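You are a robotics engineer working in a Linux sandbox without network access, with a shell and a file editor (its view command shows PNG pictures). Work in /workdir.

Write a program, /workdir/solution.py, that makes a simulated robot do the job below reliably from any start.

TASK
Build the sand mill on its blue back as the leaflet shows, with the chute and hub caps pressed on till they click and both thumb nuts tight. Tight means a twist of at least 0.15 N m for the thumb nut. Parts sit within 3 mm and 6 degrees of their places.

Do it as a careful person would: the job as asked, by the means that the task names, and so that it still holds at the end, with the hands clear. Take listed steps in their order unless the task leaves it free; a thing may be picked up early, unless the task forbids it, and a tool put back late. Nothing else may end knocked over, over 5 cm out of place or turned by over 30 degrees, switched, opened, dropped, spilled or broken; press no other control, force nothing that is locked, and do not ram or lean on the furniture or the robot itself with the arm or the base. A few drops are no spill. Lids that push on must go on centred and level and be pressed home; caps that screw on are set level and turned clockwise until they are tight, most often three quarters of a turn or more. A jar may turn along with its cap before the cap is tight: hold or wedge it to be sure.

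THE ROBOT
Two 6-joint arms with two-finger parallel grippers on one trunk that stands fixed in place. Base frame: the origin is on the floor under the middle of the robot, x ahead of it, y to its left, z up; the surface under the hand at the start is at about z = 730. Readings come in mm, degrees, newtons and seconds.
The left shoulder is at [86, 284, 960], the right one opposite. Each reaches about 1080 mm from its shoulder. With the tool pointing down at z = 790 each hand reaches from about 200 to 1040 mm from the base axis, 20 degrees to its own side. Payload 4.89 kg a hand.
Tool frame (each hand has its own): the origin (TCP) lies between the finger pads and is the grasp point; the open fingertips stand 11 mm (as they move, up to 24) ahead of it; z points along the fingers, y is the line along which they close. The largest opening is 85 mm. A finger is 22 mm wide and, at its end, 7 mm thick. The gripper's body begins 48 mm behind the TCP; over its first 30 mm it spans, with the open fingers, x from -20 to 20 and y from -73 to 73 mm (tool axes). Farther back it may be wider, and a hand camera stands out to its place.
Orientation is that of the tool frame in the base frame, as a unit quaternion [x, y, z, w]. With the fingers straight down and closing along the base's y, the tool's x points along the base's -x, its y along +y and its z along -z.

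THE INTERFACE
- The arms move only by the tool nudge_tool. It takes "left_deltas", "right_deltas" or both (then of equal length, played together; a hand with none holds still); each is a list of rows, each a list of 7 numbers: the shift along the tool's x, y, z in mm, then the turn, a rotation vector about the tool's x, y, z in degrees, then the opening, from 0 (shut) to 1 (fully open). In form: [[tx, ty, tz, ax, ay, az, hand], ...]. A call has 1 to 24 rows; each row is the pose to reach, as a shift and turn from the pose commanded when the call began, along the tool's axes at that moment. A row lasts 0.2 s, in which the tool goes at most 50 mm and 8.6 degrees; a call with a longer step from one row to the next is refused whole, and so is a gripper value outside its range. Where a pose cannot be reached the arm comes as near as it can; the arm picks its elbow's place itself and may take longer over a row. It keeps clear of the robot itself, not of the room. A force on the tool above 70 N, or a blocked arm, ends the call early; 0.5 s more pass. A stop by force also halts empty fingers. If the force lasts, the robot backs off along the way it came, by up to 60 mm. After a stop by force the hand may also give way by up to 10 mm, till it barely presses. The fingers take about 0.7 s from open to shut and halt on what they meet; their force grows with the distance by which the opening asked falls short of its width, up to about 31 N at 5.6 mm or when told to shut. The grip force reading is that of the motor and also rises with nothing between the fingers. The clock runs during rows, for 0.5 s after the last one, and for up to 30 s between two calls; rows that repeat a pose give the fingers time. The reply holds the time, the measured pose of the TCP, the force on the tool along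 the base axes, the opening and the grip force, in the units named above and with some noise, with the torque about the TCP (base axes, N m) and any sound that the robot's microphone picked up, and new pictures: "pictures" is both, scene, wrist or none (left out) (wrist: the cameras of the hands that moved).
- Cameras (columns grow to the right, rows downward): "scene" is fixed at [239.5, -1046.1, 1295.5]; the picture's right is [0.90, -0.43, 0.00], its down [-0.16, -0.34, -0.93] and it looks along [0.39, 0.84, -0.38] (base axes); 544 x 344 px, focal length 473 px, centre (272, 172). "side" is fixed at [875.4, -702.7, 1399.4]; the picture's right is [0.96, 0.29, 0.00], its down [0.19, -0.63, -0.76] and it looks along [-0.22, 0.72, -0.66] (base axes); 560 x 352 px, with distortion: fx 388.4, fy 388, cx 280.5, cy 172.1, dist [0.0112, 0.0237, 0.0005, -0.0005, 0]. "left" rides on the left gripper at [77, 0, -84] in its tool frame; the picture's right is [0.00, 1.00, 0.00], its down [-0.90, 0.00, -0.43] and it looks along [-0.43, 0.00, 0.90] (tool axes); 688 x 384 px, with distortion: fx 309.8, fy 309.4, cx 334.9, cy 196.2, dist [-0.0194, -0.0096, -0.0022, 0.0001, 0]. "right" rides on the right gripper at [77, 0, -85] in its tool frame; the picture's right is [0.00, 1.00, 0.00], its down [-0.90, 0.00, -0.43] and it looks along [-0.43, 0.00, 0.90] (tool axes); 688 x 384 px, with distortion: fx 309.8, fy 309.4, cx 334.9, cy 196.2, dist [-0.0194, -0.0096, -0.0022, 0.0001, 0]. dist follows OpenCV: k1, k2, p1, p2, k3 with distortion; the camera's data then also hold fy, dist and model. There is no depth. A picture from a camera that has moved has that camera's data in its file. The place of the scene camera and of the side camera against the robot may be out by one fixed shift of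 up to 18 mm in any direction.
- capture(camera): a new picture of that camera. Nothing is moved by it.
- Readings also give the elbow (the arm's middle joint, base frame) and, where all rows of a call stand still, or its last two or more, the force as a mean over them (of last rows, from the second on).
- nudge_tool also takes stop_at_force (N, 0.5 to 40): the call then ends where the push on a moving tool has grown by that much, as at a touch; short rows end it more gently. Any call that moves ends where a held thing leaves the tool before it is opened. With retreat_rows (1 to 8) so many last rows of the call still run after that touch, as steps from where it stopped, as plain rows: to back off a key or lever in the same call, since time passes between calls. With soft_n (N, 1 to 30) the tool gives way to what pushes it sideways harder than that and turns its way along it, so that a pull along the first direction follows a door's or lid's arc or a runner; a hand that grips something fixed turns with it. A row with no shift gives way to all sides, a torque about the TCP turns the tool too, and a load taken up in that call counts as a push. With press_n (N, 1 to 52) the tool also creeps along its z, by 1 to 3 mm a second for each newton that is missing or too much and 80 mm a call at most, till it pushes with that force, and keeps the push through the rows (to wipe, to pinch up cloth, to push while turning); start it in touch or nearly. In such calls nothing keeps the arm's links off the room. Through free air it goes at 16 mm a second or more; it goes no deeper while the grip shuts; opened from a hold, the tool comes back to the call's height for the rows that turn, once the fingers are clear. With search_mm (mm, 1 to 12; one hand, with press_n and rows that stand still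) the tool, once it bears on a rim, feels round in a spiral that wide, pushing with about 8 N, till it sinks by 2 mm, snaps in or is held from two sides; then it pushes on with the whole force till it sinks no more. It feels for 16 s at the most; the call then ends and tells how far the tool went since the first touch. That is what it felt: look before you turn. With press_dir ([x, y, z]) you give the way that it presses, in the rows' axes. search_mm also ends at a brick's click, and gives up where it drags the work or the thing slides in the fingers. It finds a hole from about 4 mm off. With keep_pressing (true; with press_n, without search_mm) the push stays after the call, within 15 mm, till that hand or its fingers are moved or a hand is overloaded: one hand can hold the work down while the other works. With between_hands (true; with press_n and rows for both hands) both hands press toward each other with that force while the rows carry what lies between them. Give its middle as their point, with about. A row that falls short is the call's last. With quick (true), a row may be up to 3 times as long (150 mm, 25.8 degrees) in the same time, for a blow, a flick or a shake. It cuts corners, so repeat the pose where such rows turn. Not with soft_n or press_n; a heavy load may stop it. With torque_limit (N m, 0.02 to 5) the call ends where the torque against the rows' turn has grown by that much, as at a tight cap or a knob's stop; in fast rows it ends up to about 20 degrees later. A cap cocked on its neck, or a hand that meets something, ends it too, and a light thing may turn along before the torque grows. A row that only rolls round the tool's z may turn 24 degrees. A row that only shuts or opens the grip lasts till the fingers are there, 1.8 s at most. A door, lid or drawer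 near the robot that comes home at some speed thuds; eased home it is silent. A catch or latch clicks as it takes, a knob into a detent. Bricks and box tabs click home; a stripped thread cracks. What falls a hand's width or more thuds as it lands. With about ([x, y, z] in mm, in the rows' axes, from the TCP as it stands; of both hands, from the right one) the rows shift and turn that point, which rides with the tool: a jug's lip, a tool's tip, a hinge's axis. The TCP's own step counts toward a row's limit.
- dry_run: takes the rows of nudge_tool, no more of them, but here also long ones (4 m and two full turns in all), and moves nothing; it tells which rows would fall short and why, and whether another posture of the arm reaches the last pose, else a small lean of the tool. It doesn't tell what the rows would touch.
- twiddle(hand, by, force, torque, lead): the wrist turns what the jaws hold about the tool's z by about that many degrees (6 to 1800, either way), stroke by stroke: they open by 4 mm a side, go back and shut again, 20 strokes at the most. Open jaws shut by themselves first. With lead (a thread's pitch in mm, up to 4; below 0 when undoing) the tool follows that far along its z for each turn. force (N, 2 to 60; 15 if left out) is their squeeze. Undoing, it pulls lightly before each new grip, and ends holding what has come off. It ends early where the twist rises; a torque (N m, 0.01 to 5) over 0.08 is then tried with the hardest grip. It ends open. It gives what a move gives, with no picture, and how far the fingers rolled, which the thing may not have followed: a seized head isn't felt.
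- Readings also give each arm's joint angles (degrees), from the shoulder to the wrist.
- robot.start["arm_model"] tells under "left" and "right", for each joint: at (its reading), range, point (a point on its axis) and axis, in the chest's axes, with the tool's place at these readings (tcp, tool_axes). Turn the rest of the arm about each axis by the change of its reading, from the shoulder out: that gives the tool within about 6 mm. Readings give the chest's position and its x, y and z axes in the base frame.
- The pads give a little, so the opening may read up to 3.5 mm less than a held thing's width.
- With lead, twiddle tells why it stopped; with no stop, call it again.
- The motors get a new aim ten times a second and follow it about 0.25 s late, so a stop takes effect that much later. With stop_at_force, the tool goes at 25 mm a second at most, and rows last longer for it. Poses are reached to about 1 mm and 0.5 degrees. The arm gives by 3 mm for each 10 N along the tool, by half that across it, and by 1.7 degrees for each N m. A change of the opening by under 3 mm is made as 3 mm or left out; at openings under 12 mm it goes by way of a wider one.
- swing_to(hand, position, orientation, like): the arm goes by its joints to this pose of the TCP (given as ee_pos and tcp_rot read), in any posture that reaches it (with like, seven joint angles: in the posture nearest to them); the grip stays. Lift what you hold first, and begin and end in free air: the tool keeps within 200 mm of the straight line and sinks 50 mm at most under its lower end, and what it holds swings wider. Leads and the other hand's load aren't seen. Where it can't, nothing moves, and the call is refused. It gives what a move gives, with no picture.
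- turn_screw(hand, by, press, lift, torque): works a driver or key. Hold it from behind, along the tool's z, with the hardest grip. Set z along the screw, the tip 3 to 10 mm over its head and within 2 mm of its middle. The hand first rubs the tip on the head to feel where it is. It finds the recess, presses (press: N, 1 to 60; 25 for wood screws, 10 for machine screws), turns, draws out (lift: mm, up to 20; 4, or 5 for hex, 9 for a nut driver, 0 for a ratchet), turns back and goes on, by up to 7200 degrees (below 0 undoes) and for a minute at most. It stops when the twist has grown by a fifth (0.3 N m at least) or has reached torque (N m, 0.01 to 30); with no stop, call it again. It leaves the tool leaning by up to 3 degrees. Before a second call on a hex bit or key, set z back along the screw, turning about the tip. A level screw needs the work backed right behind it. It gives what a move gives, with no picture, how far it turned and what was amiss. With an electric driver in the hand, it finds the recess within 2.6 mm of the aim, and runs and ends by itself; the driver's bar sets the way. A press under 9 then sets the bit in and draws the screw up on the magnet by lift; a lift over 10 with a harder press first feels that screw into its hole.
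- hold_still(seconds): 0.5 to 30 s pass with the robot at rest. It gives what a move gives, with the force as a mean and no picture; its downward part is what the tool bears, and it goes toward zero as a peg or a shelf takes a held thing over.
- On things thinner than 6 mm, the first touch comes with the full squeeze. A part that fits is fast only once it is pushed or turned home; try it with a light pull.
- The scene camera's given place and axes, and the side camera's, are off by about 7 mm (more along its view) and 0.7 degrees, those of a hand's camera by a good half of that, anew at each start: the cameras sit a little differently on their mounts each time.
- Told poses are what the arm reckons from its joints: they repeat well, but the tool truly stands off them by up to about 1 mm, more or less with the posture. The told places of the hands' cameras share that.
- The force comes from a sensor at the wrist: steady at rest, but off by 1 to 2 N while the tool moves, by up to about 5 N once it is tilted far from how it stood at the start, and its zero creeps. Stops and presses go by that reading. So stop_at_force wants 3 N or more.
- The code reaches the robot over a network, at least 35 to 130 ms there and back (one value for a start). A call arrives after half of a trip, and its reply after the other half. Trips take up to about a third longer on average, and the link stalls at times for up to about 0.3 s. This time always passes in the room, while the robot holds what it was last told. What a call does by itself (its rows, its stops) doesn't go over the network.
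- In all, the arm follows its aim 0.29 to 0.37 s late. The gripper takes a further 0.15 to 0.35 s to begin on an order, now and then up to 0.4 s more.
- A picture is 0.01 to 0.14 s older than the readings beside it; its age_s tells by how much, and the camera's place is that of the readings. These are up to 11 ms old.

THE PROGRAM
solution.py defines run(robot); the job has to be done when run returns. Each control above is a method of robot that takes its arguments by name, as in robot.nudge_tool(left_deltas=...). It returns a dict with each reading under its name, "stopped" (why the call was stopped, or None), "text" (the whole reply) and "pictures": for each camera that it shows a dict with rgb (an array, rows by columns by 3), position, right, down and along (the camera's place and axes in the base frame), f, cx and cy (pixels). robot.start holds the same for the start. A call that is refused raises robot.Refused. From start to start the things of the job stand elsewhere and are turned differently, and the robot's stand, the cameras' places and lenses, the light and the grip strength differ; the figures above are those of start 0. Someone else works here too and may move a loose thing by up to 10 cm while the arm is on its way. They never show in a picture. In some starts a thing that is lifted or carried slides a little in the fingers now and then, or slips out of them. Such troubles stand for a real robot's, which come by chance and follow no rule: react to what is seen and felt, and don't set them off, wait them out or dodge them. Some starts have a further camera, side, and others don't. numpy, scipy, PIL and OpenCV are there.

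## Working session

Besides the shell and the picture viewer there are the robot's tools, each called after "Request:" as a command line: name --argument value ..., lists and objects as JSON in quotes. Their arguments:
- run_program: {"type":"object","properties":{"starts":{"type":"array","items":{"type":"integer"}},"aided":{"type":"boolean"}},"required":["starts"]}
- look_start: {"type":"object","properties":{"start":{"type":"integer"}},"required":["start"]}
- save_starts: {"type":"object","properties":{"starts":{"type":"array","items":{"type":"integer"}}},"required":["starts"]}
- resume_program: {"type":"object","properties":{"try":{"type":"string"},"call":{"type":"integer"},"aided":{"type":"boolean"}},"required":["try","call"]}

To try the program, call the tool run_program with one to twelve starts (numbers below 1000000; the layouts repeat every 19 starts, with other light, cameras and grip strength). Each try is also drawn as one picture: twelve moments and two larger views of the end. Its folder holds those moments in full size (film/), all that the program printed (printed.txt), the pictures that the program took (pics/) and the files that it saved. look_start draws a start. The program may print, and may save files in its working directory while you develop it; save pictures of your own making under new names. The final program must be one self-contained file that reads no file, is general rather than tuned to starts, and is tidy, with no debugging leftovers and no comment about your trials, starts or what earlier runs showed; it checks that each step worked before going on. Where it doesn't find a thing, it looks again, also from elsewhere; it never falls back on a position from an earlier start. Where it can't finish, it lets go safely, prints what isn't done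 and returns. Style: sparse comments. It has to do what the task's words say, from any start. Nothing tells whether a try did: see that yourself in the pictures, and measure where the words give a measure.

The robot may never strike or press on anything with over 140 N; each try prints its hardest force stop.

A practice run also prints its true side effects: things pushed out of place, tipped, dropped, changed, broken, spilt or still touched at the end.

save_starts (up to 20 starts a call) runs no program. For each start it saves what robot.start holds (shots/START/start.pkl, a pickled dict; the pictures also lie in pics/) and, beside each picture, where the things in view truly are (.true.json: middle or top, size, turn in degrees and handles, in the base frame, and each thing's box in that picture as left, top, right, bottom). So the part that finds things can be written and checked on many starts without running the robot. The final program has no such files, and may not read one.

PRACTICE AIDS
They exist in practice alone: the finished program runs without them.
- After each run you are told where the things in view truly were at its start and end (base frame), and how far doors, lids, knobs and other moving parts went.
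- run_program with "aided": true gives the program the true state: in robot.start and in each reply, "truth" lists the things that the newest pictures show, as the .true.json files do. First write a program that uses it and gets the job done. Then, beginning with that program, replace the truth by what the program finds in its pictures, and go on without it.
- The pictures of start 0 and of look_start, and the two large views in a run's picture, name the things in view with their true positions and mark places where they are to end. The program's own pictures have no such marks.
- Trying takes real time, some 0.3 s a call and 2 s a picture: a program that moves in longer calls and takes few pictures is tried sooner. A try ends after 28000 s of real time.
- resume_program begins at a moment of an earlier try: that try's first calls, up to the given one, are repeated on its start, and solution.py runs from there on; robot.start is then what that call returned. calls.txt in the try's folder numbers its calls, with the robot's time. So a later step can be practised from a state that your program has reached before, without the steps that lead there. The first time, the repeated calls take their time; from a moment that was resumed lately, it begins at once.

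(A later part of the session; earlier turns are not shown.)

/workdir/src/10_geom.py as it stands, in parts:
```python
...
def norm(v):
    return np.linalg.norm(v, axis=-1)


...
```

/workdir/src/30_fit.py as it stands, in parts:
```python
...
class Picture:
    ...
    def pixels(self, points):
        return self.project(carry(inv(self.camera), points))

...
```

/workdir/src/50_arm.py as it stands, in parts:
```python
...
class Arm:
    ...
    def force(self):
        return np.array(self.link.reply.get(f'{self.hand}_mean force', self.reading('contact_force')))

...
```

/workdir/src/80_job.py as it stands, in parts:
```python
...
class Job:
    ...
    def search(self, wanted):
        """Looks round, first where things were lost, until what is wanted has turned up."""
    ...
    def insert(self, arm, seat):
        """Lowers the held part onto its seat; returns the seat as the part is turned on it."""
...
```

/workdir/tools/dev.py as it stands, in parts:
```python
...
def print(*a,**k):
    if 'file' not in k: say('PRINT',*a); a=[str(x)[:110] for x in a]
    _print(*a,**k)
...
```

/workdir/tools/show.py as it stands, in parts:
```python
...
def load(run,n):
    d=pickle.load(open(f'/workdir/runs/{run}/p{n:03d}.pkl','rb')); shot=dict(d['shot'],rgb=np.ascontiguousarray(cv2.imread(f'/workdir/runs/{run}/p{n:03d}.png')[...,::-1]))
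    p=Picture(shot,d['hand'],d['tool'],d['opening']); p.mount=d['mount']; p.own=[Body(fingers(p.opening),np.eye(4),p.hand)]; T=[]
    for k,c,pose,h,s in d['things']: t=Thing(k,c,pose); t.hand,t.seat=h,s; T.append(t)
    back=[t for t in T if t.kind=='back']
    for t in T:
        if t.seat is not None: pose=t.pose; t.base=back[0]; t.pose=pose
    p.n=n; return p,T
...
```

```bash
cd /workdir && sed -n 25,116p runs/024_start89/dev.txt | cut -c1-200; grep -v "~true" runs/024_start90/dev.txt | sed -n '/STEP 10/,$p' | grep -v "fit \|held" | cut -c1-160 | head -120
```

```text
[48 t100 r155] STEP 0 axle None
[48 t100 r156]  plan l axle 0.1 lean 0 head -5/3 0.3s
[48 t100 r156]  plan l axle 0.1 lean 0 head 2/3 0.0s
[48 t100 r156] inspect l stand[795.6 342.7 734.   86.1] [795.6 342.7 788.8 159.4]
[51 t107 r166]   fit shows p22 stand [0.2 0.1 0.  0.  0.  0. ] s0.89  
[51 t107 r166]  = True
[51 t107 r166]  plan l axle 0.1 lean 0 head 2/3 0.0s
[51 t107 r166] reach_for l stand[795.6 342.9 734.   86.1] [795.6 342.9 788.8 166. ] 22
[54 t111 r172]   fit shows p23 stand [-0.2 -0.3  0.   0.   0.   0. ] s0.88  
[55 t113 r174]  = True
[60 t121 r188]   ~inhand p24 steel axle [-0.3  0.4 38.6] tilt 1 believed [ 0.  0. 29.] 0
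[60 t121 r188]  held p24 [ 0.1 -0.   0.1  0.   0.  -0. ] s0.68/50  w6.0
[60 t121 r188]  fit fit_back p24 back [-0.4 -0.5  0.   0.   0.   0.1] s0.97/962
[63 t126 r197]   ~inhand p25 steel axle [-0.4 -0.1 38.8] tilt 1 believed [ 0.1 -0.  29.1] 0
[63 t126 r197]  held p25 [ 0.2  0.1  0.1 -0.  -0.  -0. ] s0.68/53  w6.0
[63 t126 r197]  fit line_up p25 back [-0.5  0.6  0.   0.   0.   0.1] s0.95/949
[66 t128 r201]   ~inhand p26 steel axle [ 0.1  0.  38.6] tilt 1 believed [ 0.4  0.1 29.3] 0
[66 t128 r201]  held p26 [-0.5  0.1 -0.2  0.   0.  -0. ] s0.68/53  w6.0
[66 t128 r201]  fit line_up p26 back [ 0.2 -0.2  0.   0.   0.  -0. ] s0.95/947
[69 t131 r205]   ~inhand p27 steel axle [-0.7 -0.1 38.7] tilt 1 believed [-0.1  0.2 29. ] 0
[69 t131 r205]  held p27 [ 0.2 -0.2  0.1  0.  -0.   0. ] s0.66/50  w6.0
[69 t131 r205]  fit line_up p27 back [-0.9  0.2  0.   0.   0.   0.3] s0.94/946
[72 t134 r210]   ~true p28 sand mill back [755.0, -13.0, 762.0] yaw 5.0 tilt 0 [730.0, 794.0]
[72 t134 r210]   ~inhand p28 steel axle [ 0.   0.3 38.6] tilt 1 believed [ 0.1 -0.  29.1] 0
[72 t134 r210]  held p28 [-0.3 -0.  -0.2 -0.   0.   0. ] s0.61/49  w6.0
[72 t134 r210]  fit line_up p28 back [-0.6  0.8  0.   0.   0.   0.2] s0.94/943
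[75 t136 r214]   ~inhand p29 steel axle [-0.2 -0.  38.5] tilt 1 believed [-0.2 -0.  28.9] 0
[75 t136 r214]  held p29 [ 0.3  0.1  0.2  0.  -0.  -0. ] s0.78/51  w6.0
[75 t136 r215]  fit line_up p29 back [-0.7  0.8  0.   0.   0.   0.3] s0.95/933
[78 t139 r219]   ~inhand p30 steel axle [-0.3 -0.  38.7] tilt 1 believed [ 0.2  0.  29.1] 0
[78 t139 r219]  held p30 [-0.4  0.  -0.2 -0.  -0.  -0. ] s0.73/51  w6.0
[78 t139 r219]  fit line_up p30 back [ 0.4 -0.5  0.   0.   0.  -0.1] s0.93/945
[81 t141 r223]   ~inhand p31 steel axle [ 0.4 -0.2 38.7] tilt 1 believed [-0.2  0.1 29. ] 0
[81 t141 r223]  held p31 [ 0.4 -0.1  0.2  0.  -0.   0. ] s0.78/51  w6.0
[81 t141 r223]  fit line_up p31 back [-0.9  0.6  0.   0.   0.   0.3] s0.93/930
[84 t144 r228]   ~true p32 sand mill back [752.0, -11.0, 762.0] yaw 6.0 tilt 0 [730.0, 794.0]
[84 t144 r228]   ~inhand p32 steel axle [-0.2  0.2 38.7] tilt 1 believed [ 0.1  0.  29.1] 0
[84 t144 r228]  held p32 [-0.4 -0.  -0.2 -0.  -0.  -0. ] s0.66/50  w6.0
[84 t144 r228]  fit line_up p32 back [-1.2  0.8  0.   0.   0.   0.5] s0.92/926
[87 t146 r232]   ~inhand p33 steel axle [-0.4  0.1 38.7] tilt 1 believed [-0.3  0.  28.9] 0
[87 t146 r232]  held p33 [0.3 0.  0.2 0.  0.  0. ] s0.76/51  w6.0
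[87 t146 r232]  fit line_up p33 back [-0.7  0.6  0.   0.   0.   0.2] s0.94/914
[90 t149 r237]   ~inhand p34 steel axle [-0.5 -0.4 38.6] tilt 1 believed [ 0.1  0.  29.1] 0
[90 t149 r237]  held p34 [-0.4  0.  -0.2 -0.   0.  -0. ] s0.60/50  w6.0
[90 t149 r237]  fit line_up p34 back [0.1 1.4 0.  0.  0.  0. ] s0.93/915
[93 t151 r241]   ~true p35 sand mill back [750.0, -9.0, 762.0] yaw 6.0 tilt 0 [730.0, 794.0]
[93 t151 r241]   ~inhand p35 steel axle [-0.  -0.6 38.3] tilt 1 believed [-0.3  0.  28.9] 0
[93 t151 r241]  held p35 [0.3 0.1 0.1 0.  0.  0. ] s0.77/52  w6.0
[93 t151 r241]  fit line_up p35 back [-1.1  0.2  0.   0.   0.   0.4] s0.94/896
[96 t154 r246]   ~inhand p36 steel axle [-0.4 -0.2 38.7] tilt 1 believed [ 0.   0.1 29.1] 0
[96 t154 r246]  held p36 [-0.2 -0.1 -0.1 -0.  -0.  -0. ] s0.57/49  w6.0
[96 t154 r246]  fit line_up p36 back [-1.3 -0.2  0.   0.   0.   0.4] s0.93/892
[99 t156 r251]   ~true p37 sand mill back [748.0, -10.0, 762.0] yaw 7.0 tilt 0 [730.0, 794.0]
[99 t156 r251]   ~inhand p37 steel axle [-0.2 -0.1 38.4] tilt 1 believed [-0.2 -0.  28.9] 0
[99 t156 r251]  held p37 [ 0.1  0.1  0.1  0.  -0.  -0. ] s0.82/51  w6.0
[99 t156 r251]  fit line_up p37 back [-0.8 -0.1  0.   0.   0.   0.3] s0.94/880
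[101 t158 r254]   ~inhand p38 steel axle [-0.5 -0.  38.4] tilt 1 believed [-0.1  0.1 29. ] 0
[101 t158 r254]  held p38 [-0.1  0.  -0.  -0.   0.  -0. ] s0.76/51  w6.0
[101 t158 r255]  fit line_up p38 back [-1.   0.4  0.   0.   0.   0.4] s0.93/877
[104 t160 r260]   ~inhand p39 steel axle [-0.1  0.6 38.7] tilt 1 believed [-0.2  0.1 29. ] 0
[104 t160 r260]  held p39 [ 0.1 -0.1  0.   0.  -0.   0. ] s0.41/49  w6.0
[104 t160 r260]  fit line_up p39 back [ 0.5 -0.9  0.   0.   0.  -0.2] s0.92/877
[107 t163 r265]   ~inhand p40 steel axle [-0.1  0.2 38.5] tilt 1 believed [-0.1 -0.  29. ] 0
[107 t163 r265]  held p40 [-0.1  0.1 -0.1  0.   0.   0. ] s0.75/51  w6.0
[107 t163 r265]  fit line_up p40 back [-1.1  1.1  0.   0.   0.   0.4] s0.93/885
[109 t164 r268]   ~true p41 sand mill back [746.0, -9.0, 762.0] yaw 8.0 tilt 0 [730.0, 794.0]
[109 t164 r268]   ~inhand p41 steel axle [ 0.6  0.4 38.6] tilt 1 believed [-0.2  0.1 28.9] 0
[109 t164 r268]  held p41 [ 0.1 -0.1  0.1  0.  -0.  -0. ] s0.80/50  w6.0
[109 t164 r268]  fit line_up p41 back [-0.3  0.7  0.   0.   0.   0.1] s0.92/881
[112 t166 r273]   ~true p42 sand mill back [744.0, -7.0, 762.0] yaw 8.0 tilt 0 [730.0, 794.0]
[112 t166 r273]   ~inhand p42 steel axle [-0.5  0.  38.7] tilt 1 believed [-0. -0. 29.] 0
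[112 t166 r273]  held p42 [ 0.1  0.   0.1 -0.  -0.  -0. ] s0.49/51  w6.0
[112 t166 r273]  fit line_up p42 back [-2.   2.1  0.   0.   0.   0.7] s0.94/857
[113 t168 r275] PRINT Trying again: the axle did not go onto its seat.
[113 t168 r275] recover False
[117 t172 r281] STEP 0 axle None
[117 t172 r281] gauge l [12. 38.  5. 60.]
[123 t182 r296]   ~inhand p43 steel axle [ 0.5  0.1 38.6] tilt 1 believed [ 0.   0.  39.2] 0
[123 t182 r296]  held p43 [ 0.3 -0.1  0.1 -0.   0.   0. ] s0.84/70  w6.0
[123 t182 r296]  fit fit_back p43 back [-0.1  0.2  0.   0.   0.  -0.1] s0.97/982
[126 t187 r304]   ~inhand p44 steel axle [ 0.2 -0.1 38.6] tilt 1 believed [ 0.3 -0.1 39.3] 0
[126 t187 r304]  held p44 [-0.1  0.4 -0.  -0.  -0.   0. ] s0.71/77  w6.0
[126 t187 r304]  fit line_up p44 back [-0.2 -0.2  0.   0.   0.  -0.1] s0.93/953
[129 t190 r311]   ~inhand p45 steel axle [ 0.4 -0.3 38.6] tilt 1 believed [ 0.2  0.3 39.2] 0
[129 t190 r311]  held p45 [-0.5 -0.4 -0.2  0.  -0.  -0. ] s0.70/69  w6.0
[129 t190 r311]  fit line_up p45 back [-1.   0.2  0.   0.   0.   0.4] s0.94/948
[129 t190 r311]  let_go at [13.2 37.   4.9 -0.1  0.3 59.6]
[131 t194 r314] confirm l axle[748.4  32.7 735.   68.6]
[134 t198 r320]    ~true p46 steel axle [749.0, 32.0, 761.0] yaw -116.0 tilt 0 [735.0, 787.0]
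[134 t198 r320]   fit fit_back p46 back [0.  0.2 0.  0.  0.  0. ] s0.95/884 axle s0.94/96
[134 t198 r320]   fit confirm p46 axle [ 0.2 -0.1  0.   0.3 -0.   0. ] s0.93  seat error [ 0.3 -0.1  0.1  0.4  0.2 -0. ]
[134 t198 r320]  = True
[271 t483 r717] STEP 10 nut yellow
[271 t483 r718]  plan r nut 1.2 lean 0 head 3/-80 0.3s
[271 t483 r718] inspect r nut[ 719.  -323.7  734.    -3.2] [ 719.  -323.7  761.4  166. ]
[273 t489 r725]  = True
[273 t489 r725]  plan r nut 1.2 lean 0 head 3/-80 0.1s
[273 t489 r725] reach_for r nut[ 719.3 -323.7  734.    -3.2] [ 719.3 -323.7  761.4  166. ] 38
[277 t497 r733]  = True
[282 t506 r750]   ~inhand p82 thumb nut [ 0.9  0.  17.3] tilt 1 believed [ 0.   0.  19.9] 0
[285 t509 r757]   ~inhand p83 thumb nut [ 0.7  0.5 16.8] tilt 1 believed [-1.2 -0.  18.5] 0
[288 t512 r764]   ~inhand p84 thumb nut [ 0.5  0.6 16.6] tilt 2 believed [-1.3 -0.1 18.5] 0
[291 t516 r771]   ~inhand p85 thumb nut [ 0.4  0.3 17.1] tilt 1 believed [-1.2 -0.1 18.5] 0
[294 t519 r779]   ~inhand p86 thumb nut [ 0.2  0.1 16.7] tilt 2 believed [-1.5 -0.1 18.5] 0
[297 t522 r787]   ~inhand p87 thumb nut [ 0.3  0.4 16.6] tilt 1 believed [-1.3 -0.  18.6] 0
[300 t526 r800]   ~inhand p88 thumb nut [ 0.7  0.7 17.4] tilt 0 believed [-1.4 -0.1 18.7] 0
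[300 t526 r800]  let_go at [-32.2  89.2  56.4   1.   -0.2 120.1]
[302 t530 r808] confirm r nut[ 737.6 -115.7  786.4  -70.7]
[304 t532 r812]  = True
[304 t532 r812] run_down nut[ 735.7 -116.9  788.2  -71.2]
[313 t553 r870]   press 8 330 -> z813.1 j6 164.8 F[-2.8 -0.3  7.5] Tz 0.03 w26.4 
[319 t569 r920]   press 8 330 -> z813.4 j6 165.2 F[-2.4 -0.6  8.2] Tz 0.02 w26.0 
[325 t584 r970]   press 8 330 -> z813.2 j6 165.1 F[-1.9 -0.6  6.4] Tz 0.02 w25.6 
[331 t599 r1022]   press 8 330 -> z813.0 j6 165.1 F[-2.6  0.5  8.7] Tz 0.02 w25.2 
[337 t614 r1080]   press 8 330 -> z813.7 j6 164.9 F[-4.8 -0.3  9.2] Tz 0.02 w25.6 
[343 t630 r1147]   press 8 330 -> z813.6 j6 165.3 F[-2.9  0.   6. ] Tz 0.02 w26.0 
[350 t647 r1204]   press 8 330 -> z813.6 j6 22.5 F[-1.5 -0.1  2.1] Tz -0.11 w26.4 stopped in row 7 (right hand): the torque grew by 
[358 t656 r1222] STEP 11 nut yellow
[358 t656 r1222]  plan r nut 0.1 lean 0 head 5/-1 0.0s
[358 t656 r1222] inspect r nut[ 716.5 -383.6  734.    -6.4] [ 716.5 -383.6  761.4  153.4]
[361 t661 r1228]  = True
[361 t661 r1228]  plan r nut 0.1 lean 0 head 5/-1 0.0s
[361 t661 r1228] reach_for r nut[ 717.2 -383.7  734.    -6.4] [ 717.2 -383.7  761.4   90. ] 38
[365 t669 r1237]  = True
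[370 t678 r1252]   ~inhand p96 thumb nut [ 0.2  0.3 19.1] tilt 2 believed [ 0.   0.  19.9] 0
[373 t681 r1260]   ~inhand p97 thumb nut [-0.3  0.2 19.1] tilt 1 believed [-0.7 -0.1 19.5] 0
[376 t685 r1271]   ~inhand p98 thumb nut [ 0.2  0.5 18.5] tilt 1 believed [-0.6 -0.1 19.4] 0
[376 t685 r1272]  let_go at [ -32.3 -106.5   57.6   -0.1    0.5 -149.9]
[378 t689 r1278] confirm r nut[772.7  72.7 787.6  18.5]
[380 t691 r1282]  = True
[380 t691 r1282] run_down nut[773.1  72.2 787.9  18.3]
[388 t709 r1331]   press 8 330 -> z813.0 j6 165.0 F[-2.1 -0.1  8.1] Tz 0.03 w26.4 
[394 t724 r1367]   press 8 330 -> z812.8 j6 164.8 F[-2.5 -1.1  7.8] Tz 0.04 w26.4 
[400 t738 r1407]   press 8 330 -> z812.6 j6 164.9 F[-3.1 -0.5  7.7] Tz 0.02 w26.0 
[406 t753 r1454]   press 8 330 -> z812.6 j6 164.9 F[-2.6 -0.2  9.7] Tz 0.03 w25.6 
[412 t769 r1533]   press 8 330 -> z813.1 j6 165.1 F[-2.5 -0.1  7.3] Tz 0.02 w25.2 
[420 t791 r1657]   press 8 330 -> z812.2 j6 164.9 F[-2.3  0.4  7.6] Tz 0.03 w26.0 
[427 t809 r1735]   press 8 330 -> z813.0 j6 21.4 F[-1.2  1.3  0.6] Tz -0.09 w26.4 stopped in row 8 (right hand): the torque grew by 
[435 t818 r1752] tighten nut[ 733.  -118.5  782.6  168.6]
[435 t818 r1752]  plan_hold nut[ 733.  -118.5  782.6  168.6]
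[435 t818 r1753]   = (r -90 l ([ -31.  -101.7   93.8   90.4] [ -32.8 -102.2   93.8  115.4] [ -31.4 -105.2   92.9   25.4] [ -31.4 -105.2   92.9 -154.6]))
[443 t832 r1774]  hold_down l [ 771.8   67.4  823.8 -101. ]
[448 t842 r1820]    press 10 0 -> z822.6 j6 -89.1 F[-1.8 -0.   8.6] Tz -0.02 w0.0 
[448 t842 r1820]   = True
[448 t842 r1820]  nip_up r 5
[449 t844 r1830]    press 5 15 -> z814.0 j6 -75.6 F[-1.1  0.3  4.4] Tz 0.15 w26.4 
[450 t845 r1840]    press 5 8 -> z813.9 j6 -67.4 F[-1.4 -0.5  5.2] Tz 0.22 w26.4 
[451 t847 r1848]    press 5 6 -> z814.0 j6 -61.4 F[-1.  0.  5.] Tz 0.29 w26.4 
[452 t848 r1855]   = 0.31
[457 t858 r1879] tighten nut[772.6  71.5 782.3 168.6]
[457 t858 r1879]  plan_hold nut[772.6  71.5 782.3 168.6]
[457 t858 r1880]   = (l 60 r ([ -34.5   85.5   94.  -144.5] [ -33.1   84.3   94.  -119.5] [-31.3  83.8  94.  -94.5] [-29.5  84.   94.  -69.5]))
[465 t873 r1903]  hold_down r [ 738.7 -116.3  824.    24.4]
[470 t882 r1947]    press 10 0 -> z822.1 j6 -11.2 F[-3.  -0.7  9.2] Tz 0.02 w0.0 
[470 t882 r1947]   = True
[470 t882 r1947]  nip_up l 5
[471 t884 r1956]    press 5 15 -> z814.2 j6 -74.6 F[-0.5  0.3  5.6] Tz 0.15 w25.2 
[472 t886 r1963]    press 5 13 -> z814.2 j6 -87.7 F[-0.   0.   4.7] Tz 0.24 w25.2 
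[473 t888 r1969]    press 5 6 -> z814.1 j6 -93.7 F[-0.  -0.2  5.3] Tz 0.27 w25.2 
[474 t889 r1976]    press 5 6 -> z814.1 j6 -99.6 F[ 2.9 -0.9  4.2] Tz 0.4 w25.2 
[475 t890 r1980]   = 0.36
[480 t900 r1996] STEP 12 cap purple
[480 t900 r1997]  plan l cap 5.6 lean 0 head 4/-4 0.5s
[480 t900 r1997] inspect l cap[794.2 198.7 734.   32. ] [794.2 198.7 766.3  90. ]
[482 t904 r2002]  = True
[482 t904 r2003]  plan l cap 5.6 lean 0 head 4/-4 0.3s
[482 t904 r2003] reach_for l cap[793.9 198.5 734.   32. ] [ 793.9  198.5  766.3 -172.9] 31
[486 t912 r2009]  = True
[491 t920 r2020]   ~inhand p110 hub cap [ 0.8 -0.  26.4] tilt 1 believed [ 0. -0. 27.] 0
[494 t924 r2025]   ~inhand p111 hub cap [-0.3 -0.3 26.3] tilt 0 believed [ 0.1 -0.  27. ] 1
[497 t928 r2033]   ~inhand p112 hub cap [ 0.  -0.3 26.5] tilt 1 believed [ 0.2 -0.  27. ] 0
[498 t930 r2039] ! heard: snap
[498 t930 r2039]  press 14 0 -> z814.2 j6 -14.0 F[-1.8  1.3 11.6] Tz 0.04 w21.6 
[499 t931 r2043]  let_go at [  12.2   38.6   52.3    2.8   -2.5 -165.2]
[501 t935 r2047] confirm l cap[702.2 -60.8 781.7   3.9]
[503 t936 r2050]  = True
[503 t936 r2050] STEP 13 cap purple
[503 t936 r2052]  plan l cap 12.2 lean 0 head 97/-53 1.8s
[503 t936 r2054] inspect l cap[754.3 373.8 734.  -12.3] [754.5 369.8 764.3  76. ]
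[505 t945 r2059]  = True
[505 t945 r2061]  plan l cap 12.3 lean 0 head 96/-53 1.9s
[505 t945 r2061] reach_for l cap[754.7 374.1 734.  -12.8] [ 754.9  370.1  764.3 -126.9] 31
[509 t954 r2068]  = True
[514 t965 r2079]   ~inhand p116 hub cap [-4.   0.  23.5] tilt 1 believed [-4.  0. 25.] 0
[517 t969 r2084]   ~inhand p117 hub cap [-4.1 -0.1 24. ] tilt 1 believed [-4.3 -0.  24.7] 0
[520 t972 r2091]   ~inhand p118 hub cap [-4.2 -0.3 24.1] tilt 1 believed [-4.2  0.1 24.7] 0
[521 t975 r2099] ! heard: snap
[521 t975 r2099]  press 14 0 -> z812.1 j6 -63.0 F[-2.1  1.4 11.3] Tz 0.03 w21.6 
[522 t976 r2102]  let_go at [-14.6 -12.9  52.5   0.8   0.2   0.2]
[524 t979 r2106] confirm l cap[738.4 -15.2 781.6 168.9]
[527 t982 r2110]  = True
[527 t982 r2110] STEP 14 cap purple
[527 t982 r2114]  plan l cap 24.9 lean 0 head 14/4 4.0s
[527 t982 r2116] inspect l cap[843.9 145.5 734.   24.9] [847.9 145.1 766.3   7.1]
[529 t992 r2122]  = True
[529 t992 r2126]  plan l cap 19.4 lean 0 head 13/4 3.7s
[529 t992 r2126] reach_for l cap[843.  144.9 734.   24. ] [847.  144.5 766.3  41.2] 31
[533 t1004 r2136]  = True
[535 t1008 r2140] PRINT Trying again: the cap was not gripped.
[535 t1008 r2140] recover True
[539 t1014 r2145] STEP 14 cap purple
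[539 t1014 r2148]  plan l cap 18.7 lean 0 head 13/4 3.5s
[539 t1014 r2149] inspect l cap[843.1 144.7 734.   23.4] [847.1 144.3 766.3  39.1]
[542 t1021 r2154]  = True
[542 t1021 r2157]  plan l cap 14.1 lean 0 head 13/4 2.5s
[542 t1021 r2157] reach_for l cap[843.  144.1 734.   23.4] [843.  144.1 766.3  16.3] 31
[546 t1031 r2164]  = True
[548 t1035 r2168] PRINT Trying again: the cap was not gripped.
[548 t1035 r2168] recover True
[551 t1039 r2171] STEP 14 cap purple
[551 t1039 r2173]  plan l cap 12.7 lean 0 head 13/4 2.0s
[551 t1039 r2173] inspect l cap[843.2 143.8 734.   23.4] [843.2 143.8 766.3  14. ]
```

```bash
cd /workdir && awk '$1>=354 && $1<=367' runs/024_start89/calls_dev.txt | cut -c1-420; echo; awk '$1>=281 && $1<=301' runs/024_start90/calls_dev.txt | cut -c1-330; grep -n "" runs/024_start90/dev.txt | sed -n '/STEP 10/,/run_down/p' | cut -c1-200 | grep "fit \|held\|~true" | head -30
```

```text
354 t552.2 r 15r [ 70.7 463.8   1.    0.   -0.2  36.8   0. ]  -> [700.1, 77.6, 841.5] F[0.4, 0.1, 0.0] T[0.0, 0.04, 0.03] w26.4 j6 65.1 
356 t553.8 r 2r [ 1.  -0.8  0.  -0.1  0.1 -0.   0. ]  -> [698.9, 78.0, 841.8] F[0.3, -0.2, -0.3] T[0.04, 0.04, 0.01] w26.4 j6 65.1 
357 t555.6 r 6r [-0.1 -0.2 16.1  0.   0.  -0.   0. ] {'stop_at_force': 5} -> [698.6, 77.8, 825.1] F[0.5, 0.1, 0.5] T[-0.01, 0.07, 0.02] w26.4 j6 65.1 
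359 t557.5 r 2r [ 0.1  0.2  2.   0.2  0.1 -0.   0. ]  -> [698.7, 77.9, 823.4] F[0.1, 0.4, 0.5] T[-0.06, 0.03, 0.04] w26.4 j6 65.1 
360 t559.1 r 10r [-0.1 -0.  18.7  0.   0.  -0.   0. ] {'stop_at_force': 5} -> [699.4, 77.9, 818.0] F[0.5, 0.2, -3.0] T[0.09, 0.09, 0.01] w26.4 j6 65.1 stopped in row 6 (right hand): the force on the tool changed by as much as was asked; the commanded pose now lies on the row's line, as far along as the tool got
362 t561.2 r 3r [ 0.  -0.  -7.3  0.   0.   0.   0. ]  -> [699.7, 78.3, 825.6] F[0.3, 0.1, -3.0] T[0.11, 0.06, 0.02] w26.4 j6 65.0 
363 t562.5 r 3r [ 0.7 -0.4  0.2 -0.3 -1.1 -0.1  0. ] {'stop_at_force': 5} -> [697.7, 78.2, 825.7] F[0.9, 0.1, -2.7] T[0.12, 0.17, 0.02] w26.4 j6 65.3 
365 t564.6 r 2r [ -0.2   0.  -16.3  -0.    0.   -0.    0. ]  -> [697.9, 78.3, 842.2] F[0.0, -0.2, -2.9] T[0.16, 0.03, 0.02] w26.4 j6 65.3 
366 t565.7 r 2r [ 1.2  0.2  0.7  0.2 -2.8 -0.   0. ]  -> [697.6, 78.6, 842.3] F[0.4, 0.5, -3.0] T[0.07, 0.09, 0.0] w26.4 j6 66.2 

281 t505.5 r 14r [-60.6 198.3   0.2   0.1  -0.   67.6   0. ]  -> [737.5, -116.8, 842.3] F[-1.1, 0.1, 0.8] T[-0.02, -0.15, 0.0] w25.2 j6 69.2 
283 t507.1 r 2r [1.5 0.6 1.3 0.1 0.2 0.  0. ]  -> [736.8, -115.7, 841.3] F[-0.8, -0.1, 0.4] T[0.0, -0.11, -0.01] w25.2 j6 69.3 
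284 t509.1 r 6r [ 0.1  0.2 16.1  0.1  0.1  0.   0. ] {'stop_at_force': 5} -> [737.0, -114.9, 824.8] F[-1.3, 0.9, 1.0] T[-0.13, -0.18, 0.0] w25.2 j6 69.4 
286 t510.6 r 2r [0.1 0.1 2.  0.  0.7 0.  0. ]  -> [737.0, -115.2, 823.0] F[-0.8, 0.5, 0.6] T[-0.07, -0.11, -0.01] w25.2 j6 69.1 
287 t512.4 r 10r [-0.3  0.1 18.7 -0.  -0.   0.   0. ] {'stop_at_force': 5} -> [737.0, -115.0, 818.6] F[-1.0, 0.9, 1.5] T[-0.14, -0.15, 0.01] w25.2 j6 69.1 stopped in row 6 (right hand): the force on the tool changed by as much as was asked; the commanded pose now lies on the row's line, as far along as the tool got
289 t514.1 r 3r [ 0.1 -0.  -6.4 -0.   0.   0.   0. ]  -> [737.1, -115.4, 824.5] F[-1.0, 0.7, 0.0] T[-0.1, -0.14, -0.01] w25.2 j6 69.1 
290 t515.5 r 3r [ 0.5  0.1 -0.2 -0.  -0.6  0.1  0. ] {'stop_at_force': 5} -> [737.1, -114.6, 825.1] F[-1.1, 0.3, 1.0] T[-0.06, -0.14, 0.0] w25.2 j6 69.9 
292 t517.0 r 2r [-0.4 -0.2  2.  -0.2  0.6 -0.2  0. ]  -> [737.1, -114.4, 823.0] F[-1.0, 0.6, 0.4] T[-0.09, -0.14, -0.01] w25.2 j6 69.1 
293 t518.8 r 10r [-0.5 -0.2 18.7 -0.  -0.   0.   0. ] {'stop_at_force': 5} -> [737.2, -114.5, 818.7] F[-1.0, 0.1, 0.3] T[0.0, -0.15, 0.0] w25.2 j6 69.1 stopped in row 6 (right hand): the force on the tool changed by as much as was asked; the commanded pose now lies on the row's line, as far along as the tool got
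295 t520.5 r 3r [ 0.1 -0.  -6.4  0.  -0.  -0.   0. ]  -> [737.0, -114.7, 824.6] F[-1.8, 1.3, 0.1] T[-0.19, -0.25, -0.01] w25.2 j6 69.1 
296 t521.9 r 3r [-0.2 -0.3 -0.2  0.  -0.5  0.   0. ] {'stop_at_force': 5} -> [736.9, -114.7, 824.6] F[-1.4, 1.4, 0.3] T[-0.21, -0.19, -0.01] w25.2 j6 69.2 
298 t523.5 r 2r [-1.3 -0.1  1.8 -0.   0.1  0.   0. ]  -> [737.7, -116.0, 823.7] F[-1.3, 1.1, 1.2] T[-0.17, -0.17, 0.0] w25.2 j6 69.1 
299 t525.8 r 10r [-0.2 -0.1 18.8  0.1  0.   0.   0. ] {'stop_at_force': 5} -> [737.9, -116.1, 812.4] F[-1.1, 0.2, 2.6] T[-0.06, -0.12, 0.01] w25.2 j6 69.2 stopped in row 9 (right hand): the force on the tool changed by as much as was asked; the commanded pose now lies on the row's line, as far along as the tool got
301 t528.2 r 3r [0.  0.  0.  0.  0.  0.  0.4]  -> [737.9, -116.1, 812.5] F[-1.2, 0.6, 1.4] T[-0.09, -0.15, 0.0] w38.0 j6 69.2 
267:[273 t489 r725]   fit shows p80 nut [ 0.3 -0.   0.   0.   0.   0. ] s0.73 l0.81 
271:[276 t495 r731]   fit shows p81 nut [0.1 0.2 0.  0.  0.  0. ] s0.71 l0.87 
274:[282 t506 r750]  held p82 [-1.2 -0.  -1.4 -0.1 -0.3 -0. ] s0.73/106 l0.77 w25.2
275:[282 t506 r750]  fit fit_back p82 back [-0.4 -0.6  0.   0.   0.   0. ] s0.95/162 chute s0.85/227 hopper s0.91/287 foot s0.00/0 bar s0.90/565 axle s1.00/12 axle s0.00/0 axle s0.00/0
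277:[285 t509 r757]  held p83 [-0.1 -0.1 -0.1  0.  -0.7  0. ] s0.62/117 l0.77 w25.2
278:[285 t509 r757]  fit line_up p83 back [ 0.1 -0.3  0.   0.   0.   0. ] s1.00/151 chute s0.88/238 hopper s0.90/272 foot s0.00/0 bar s0.90/441 axle s1.00/12 axle s0.00/0 axle s0.00/0
280:[288 t512 r764]  held p84 [ 0.1  0.   0.  -0.   0.4  0. ] s0.64/117 l0.78 w25.2
281:[288 t512 r764]  fit line_up p84 back [ 0.2 -0.2  0.   0.   0.  -0. ] s1.00/153 chute s0.89/238 hopper s0.90/269 foot s0.00/0 bar s0.89/427 axle s1.00/12 axle s0.00/0 axle s0.00/0
283:[291 t516 r771]  held p85 [-0.2 -0.1  0.   0.1 -0.6  0. ] s0.65/117 l0.78 w25.2
284:[291 t516 r771]  fit line_up p85 back [-0.3  0.4  0.   0.   0.  -0.1] s1.00/153 chute s0.91/238 hopper s0.91/272 foot s0.00/0 bar s0.90/498 axle s1.00/12 axle s0.00/0 axle s0.00/0
286:[294 t519 r779]  held p86 [ 0.1  0.1  0.1 -0.2  0.4  0. ] s0.62/109 l0.79 w25.2
287:[294 t519 r779]  fit line_up p86 back [ 0.  -0.2  0.   0.   0.   0. ] s1.00/155 chute s0.87/237 hopper s0.91/268 foot s0.00/0 bar s0.89/454 axle s1.00/12 axle s0.00/0 axle s0.00/0
289:[297 t522 r787]  held p87 [-0.1 -0.1  0.   0.1 -0.1  0. ] s0.64/117 l0.77 w25.2
290:[297 t522 r787]  fit line_up p87 back [0.  0.2 0.  0.  0.  0. ] s1.00/155 chute s0.90/239 hopper s0.92/271 foot s0.00/0 bar s0.90/446 axle s1.00/12 axle s0.00/0 axle s0.00/0
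292:[300 t526 r800]  held p88 [ 0.2  0.1 -0.1 -0.1 -0.6  0. ] s0.66/108 l0.76 w25.2
293:[300 t526 r800]  fit line_up p88 back [-0.3 -0.4  0.   0.   0.  -0.1] s0.99/149 chute s0.85/220 hopper s0.94/266 foot s0.00/0 bar s0.91/409 axle s1.00/12 axle s0.00/0 axle s0.00/0
296:[304 t532 r811]    ~true p89 sand hopper [704.0, -119.0, 755.0] yaw 169.0 tilt 0 [735.0, 776.0]
297:[304 t532 r811]    ~true p89 thumb nut [736.0, -116.0, 795.0] yaw -163.0 tilt 0 [788.0, 803.0]
298:[304 t532 r811]   fit fit_back p89 back [ 0.9  1.4  0.   0.   0.  -0.5] s0.99/160 chute s0.89/241 hopper s0.88/306 foot s0.00/0 bar s0.90/555 nut s0.77/130 axle s1.00/12 axle s0.00/0 axle s0.00/0
299:[304 t532 r812]   fit confirm p89 nut [-0.1 -0.   0.2 -0.2  0.1  0. ] s0.77 l0.77 seat error [-0.1  0.1  1.8 -0.2  0.1  0. ]
```

```bash
cd /workdir && awk '$1>=531 && $1<=536 || $1>=545 && $1<=549|| $1>=554 && $1<=560' runs/024_start90/calls_dev.txt | cut -c1-250; cat > /tmp/st.py <<'E'
import re,glob,numpy as np,collections
D=collections.defaultdict(list)
for f in sorted(glob.glob('/workdir/runs/0[12]*/dev.txt')):
    if f<'/workdir/runs/016': continue
    first=True; cur=[]
    for l in open(f):
        if 'reach_for' in l or 'STEP' in l: 
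            if len(cur)>1: D[cur[0][0]].append((f[14:25],np.mean([c[1] for c in cur],0),cur[0][2],cur[-1][2]))
            cur=[]
        m=re.search(r'~inhand p\d+ (.*?) \[(.*?)\] tilt (\d+) believed \[(.*?)\]',l)
        if m: cur.append((m[1].split()[-1],np.array(m[2].split(),float),np.array(m[4].split(),float)))
np.set_printoptions(precision=1,suppress=True)
for k,v in D.items():
    a=np.array([t-b for _,t,b,_ in v]); c=np.array([t-b for _,t,_,b in v])
    print(k,len(v),'true-prior med',np.median(a,0),'mad',1.48*np.median(abs(a-np.median(a,0)),0),'| true-fit med',np.median(c,0),'mad',1.48*np.median(abs(c-np.median(c,0)),0))
    if k in('nut','cap'): print('   ',*[f'{x}{y}' for x,y in zip(a,c)])
    print('   slides',[(n,x) for (n,*_),x in zip(v,a) if np.linalg.norm(x)>3.5])
E
python3 /tmp/st.py
```

```text
531 t1002.0 l 14r [ 0.3  0.1 58.  -0.1  0.1 -0.1  0.4] {'stop_at_force': 5} -> [847.4, 144.4, 781.0] F[0.4, -0.1, 0.4] T[0.02, 0.06, 0.05] w31.6 j6 3.8 
533 t1004.0 l 5r [ 0.  -0.1 14.9 -0.1  0.1 -0.1  0.4] {'stop_at_force': 5} -> [847.7, 144.6, 766.0] F[0.3, 0.2, 0.8] T[-0.01, 0.03, 0.03] w31.6 j6 4.3 
534 t1006.0 l 3r [0. 0. 0. 0. 0. 0. 0.]  -> [847.9, 144.0, 769.7] F[-0.6, -1.5, 6.7] T[0.03, 0.03, 0.04] w0.0 j6 4.3 
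535 t1008.2 l 3r [0.  0.  0.  0.  0.  0.  0.4]  -> [847.9, 144.0, 769.8] F[0.1, 0.1, 0.2] T[-0.01, 0.03, 0.04] w30.8 j6 4.3 
536 t1009.8 l 4r [  0.    0.3 -69.4   0.   -0.   -0.    0.4]  -> [847.4, 144.1, 835.3] F[0.4, 0.2, -0.4] T[-0.01, 0.05, 0.02] w30.8 j6 4.3 
546 t1031.0 l 6r [-0.3 -0.4 15.2 -0.1  0.  -0.1  0.4] {'stop_at_force': 5} -> [843.6, 144.2, 766.2] F[0.4, 0.0, 0.6] T[0.01, 0.06, 0.03] w30.8 j6 3.5 
547 t1033.0 l 3r [0. 0. 0. 0. 0. 0. 0.]  -> [843.9, 144.7, 769.7] F[1.4, 2.3, 5.5] T[0.07, 0.05, 0.03] w0.0 j6 3.5 
548 t1035.2 l 3r [0.  0.  0.  0.  0.  0.  0.4]  -> [843.8, 144.8, 769.9] F[0.4, 0.1, 0.0] T[0.0, 0.06, 0.04] w30.8 j6 3.5 
549 t1036.8 l 4r [ -0.4   0.4 -69.5  -0.    0.   -0.    0.4]  -> [843.6, 143.9, 835.6] F[0.6, 0.2, -0.2] T[-0.02, 0.09, 0.03] w30.8 j6 3.6 
555 t1046.7 l 2r [ 0.5 -6.8 -0.1 -0.1 -0.1 -1.7  0.4]  -> [841.6, 137.7, 839.5] F[0.1, 0.2, 0.2] T[0.0, 0.01, 0.03] w31.2 j6 5.8 
556 t1050.3 l 14r [-0.2 -0.1 57.9 -0.1 -0.1  0.   0.4] {'stop_at_force': 5} -> [842.3, 136.6, 781.1] F[0.4, 0.3, 0.4] T[-0.02, 0.06, 0.02] w31.2 j6 5.9 
558 t1052.3 l 5r [-0.   0.1 14.9 -0.1 -0.1  0.   0.4] {'stop_at_force': 5} -> [842.2, 137.0, 766.3] F[0.4, -0.1, 0.4] T[0.03, 0.04, 0.04] w31.2 j6 6.0 
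559 t1054.0 l 3r [0. 0. 0. 0. 0. 0. 0.]  -> [842.4, 136.6, 768.1] F[-0.2, -0.9, 3.1] T[0.01, 0.06, 0.01] w21.6 j6 5.9 
560 t1055.6 l 4r [  0.   0. -20.  -0.   0.   0.   0.]  -> [842.1, 136.8, 786.2] F[0.3, -0.2, -0.3] T[0.05, 0.04, 0.02] w21.6 j6 6.0 
axle 62 true-prior med [-0.1  0.1 -0.3] mad [0.5 0.3 0.4] | true-fit med [ 0.   0.1 -0.3] mad [0.4 0.4 0.4]
   slides [('016_start59', array([-4. , -0.3, -1.3])), ('020_start76', array([0.3, 0.2, 7.9])), ('024_start89', array([-0.2,  0. ,  9.6]))]
chute 14 true-prior med [-0.2  0.1  0. ] mad [0.8 0.2 0.3] | true-fit med [-0.2  0.1 -0.3] mad [0.3 0.4 0.4]
   slides [('020_start77', array([ 2.5,  0.2, -4.3]))]
wheel 42 true-prior med [-0.   0.   0.2] mad [0.4 0.3 0.3] | true-fit med [ 0.   0.  -0.4] mad [0.3 0.3 0.4]
   slides []
hopper 13 true-prior med [-0.2  0.   0.2] mad [0.4 0.3 0.3] | true-fit med [-0.2 -0.  -0.2] mad [0.3 0.3 0.3]
   slides []
foot 14 true-prior med [-0.3  0.1 -0.4] mad [0.9 0.3 0.4] | true-fit med [-0.7  0.   0.4] mad [0.6 0.5 0.9]
   slides [('020_start76', array([-1.2,  0.1,  4.8])), ('020_start77', array([ 1.1, -0.2, -4.7])), ('020_start77', array([-5. ,  3.6,  4.8])), ('020_start77', array([ 1.3, -0.4, -4.7]))]
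bar 11 true-prior med [ 0.1 -0.  -0. ] mad [0.2 0.2 0.5] | true-fit med [-0.2 -0.1 -0.1] mad [0.4 0.2 0.5]
   slides [('024_start89', array([0.2, 0.1, 7.4]))]
nut 12 true-prior med [-0.3  0.2 -0.8] mad [0.9 0.2 0.9] | true-fit med [ 0.3  0.2 -0.3] mad [1.1 0.3 0.6]
    [-0.4 -0.1 -0.3][-0.2 -0.2 -0.5] [-0.7  0.2  0.6][-0.9  0.1  0.4] [-1.   0.2 -1.5][-4.1  0.3  3.6] [-4.2  0.5  3.5][-3.1  0.3  2.1] [-0.4 -0.1 -0.7][ 0.  -0.2 -0.7] [-0.9  0.4 -1.1][-0.4  0.2 -0.4] [-0.2  0.  -1.6][ 0.6  0.1 -0.2] [ 0.5  0.  -0.5][ 0.8 -0.2  0.1] [ 0.5  0.4 -3. ][ 1.9  0.5 -1.8] [ 0.   0.3 -1. ][ 0.6  0.4 -0.5] [ 0.2  0.1 -2.2][ 1.3  0.4 -0.9] [ 0.8  0.2 -0.4][1.1 0.5 0. ]
   slides [('019_start60', array([-4.2,  0.5,  3.5]))]
cap 8 true-prior med [ 0.   0.2 -0.8] mad [0.5 0.2 0.3] | true-fit med [ 0.1  0.2 -0.9] mad [0.2 0.3 0.3]
    [ 0.4  0.4 -0.6][ 0.3  0.4 -1.1] [ 0.2  0.1 -0.8][ 0.4  0.1 -1.6] [-0.6  0.3 -1.5][-0.   0.3 -1.5] [-0.5  0.3 -0.7][-0.4  0.5 -0.8] [ 0.2 -0.2 -0.6][-0.  -0.2 -0.6] [-0.1 -0.1 -1.1][ 0.1 -0.2 -0.8] [-0.3 -0.3 -1.6][ 0.2  0.1 -1.2] [ 0.5  0.3 -0.6][ 0.7  0.4 -0.8]
   slides []
```

```bash
cd /workdir
cat tools/show.py; cat tools/ed.py; cat > tools/cases.py <<'E'
import sys,glob,re,ast; sys.path.insert(0,'/workdir/tools')
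from show import *
CASES=[]
for f in sorted(glob.glob('/workdir/runs/023*/dev.txt')):
    for l in open(f):
        if 'CASE' in l: CASES.append((f.split('/')[-2],*ast.literal_eval(l.split('CASE ')[1])))
def tile(p,c,half=60,scale=2):
    uv=p.pixels(np.array(c,float)).round().astype(int); im=cv2.copyMakeBorder(p.rgb,200,200,200,200,cv2.BORDER_CONSTANT)
    x,y=np.clip(uv,-100,700)+200; return cv2.resize(im[y-half:y+half,x-half:x+half],None,fx=scale,fy=scale,interpolation=cv2.INTER_CUBIC)
def sheet(tiles,cols,out):
    tiles=tiles+[tiles[0]*0]*(-len(tiles)%cols)
    cv2.imwrite(out,np.vstack([np.hstack(tiles[i:i+cols]) for i in range(0,len(tiles),cols)])[...,::-1])
E
cat > /tmp/a.py <<'E'
import sys; sys.path.insert(0,'/workdir/tools')
from cases import *
T=[]
for run,kind,col,n0,n1,spot,t in CASES:
    if kind=='axle':
        for n in range(n0,n1+1): T.append(tile(load(run,n)[0],t['centre'],55,1.7))
sheet(T,8,'/workdir/v/ax.png')
E
python3 /tmp/a.py
```

```text
# show.py run scale cols n n n ... -> v/s.png with the believed edges drawn
exec(open('/workdir/tools/data.py').read()) if 'pics_of' not in globals() else None
def load(run,n):
    d=pickle.load(open(f'/workdir/runs/{run}/p{n:03d}.pkl','rb')); shot=dict(d['shot'],rgb=np.ascontiguousarray(cv2.imread(f'/workdir/runs/{run}/p{n:03d}.png')[...,::-1]))
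    p=Picture(shot,d['hand'],d['tool'],d['opening']); p.mount=d['mount']; p.own=[Body(fingers(p.opening),np.eye(4),p.hand)]; T=[]
    for k,c,pose,h,s in d['things']: t=Thing(k,c,pose); t.hand,t.seat=h,s; T.append(t)
    back=[t for t in T if t.kind=='back']
    for t in T:
        if t.seat is not None: pose=t.pose; t.base=back[0]; t.pose=pose
    p.n=n; return p,T
if __name__=='__main__' and sys.argv[0].endswith('show.py'):
    run,s,cols=sys.argv[1],float(sys.argv[2]),int(sys.argv[3]); ims=[]
    for n in sys.argv[4:]:
        p,T=load(run,int(n.rstrip('r'))); im=draw(p,[] if n.endswith('r') else [t for t in T if t.kind!='tray' and t.hand in(None,p.hand)],s)
        cv2.putText(im,n,(5,20),0,.7,(0,255,255),2); ims.append(im)
    cv2.imwrite('/workdir/v/s.png',tile(ims,cols))
def sub(f,a,b,n=1):
    s=open(f).read(); assert s.count(a)>=1,(f,a); open(f,'w').write(s.replace(a,b) if n==0 else s.replace(a,b,n))
def between(f,a,b,new):
    s=open(f).read(); i=s.index(a); j=s.index(b,i) if b else len(s); open(f,'w').write(s[:i]+new+s[j:])
G,P,F,S,A,B,L,J=['/workdir/src/'+n+'.py' for n in '10_geom 20_parts 30_fit 35_find 50_arm 60_bench 70_plan 80_job'.split()]
```

View /workdir/v/ax.png

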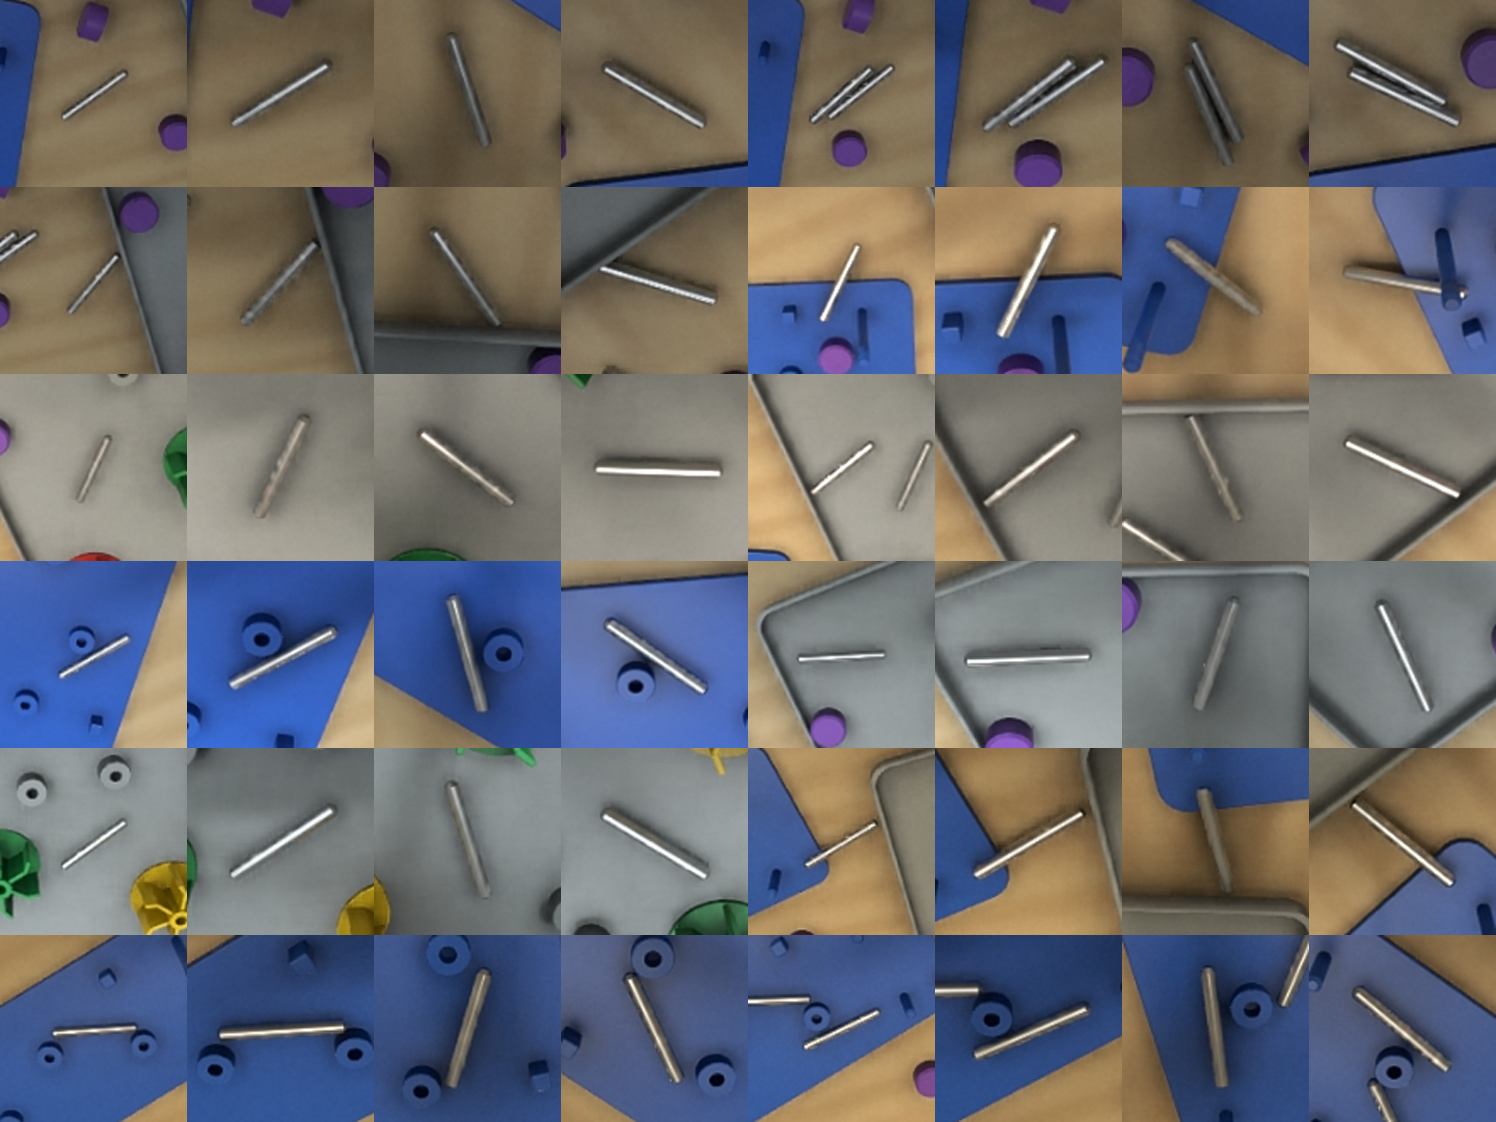

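```bash
cd /workdir && cat > /tmp/a.py <<'E'
import sys; sys.path.insert(0,'/workdir/tools')
from cases import *
for name,kinds,half,sc in (('c1',('cap','nut','chute'),38,1.9),('c2',('wheel','hopper','foot'),85,.9)):
  T=[]
  for i,(run,kind,col,n0,n1,spot,t) in enumerate(CASES):
    if kind in kinds:
        for n in range(n0+1,n1+1):
            T.append(tile(load(run,n)[0],t['centre'],half,sc)); cv2.putText(T[-1],f"{i} t{t['tilt']}",(2,12),0,.45,(255,255,0),1)
  sheet(T,9,f'/workdir/v/{name}.png')
E
python3 /tmp/a.py
```

```text
(no output)
```

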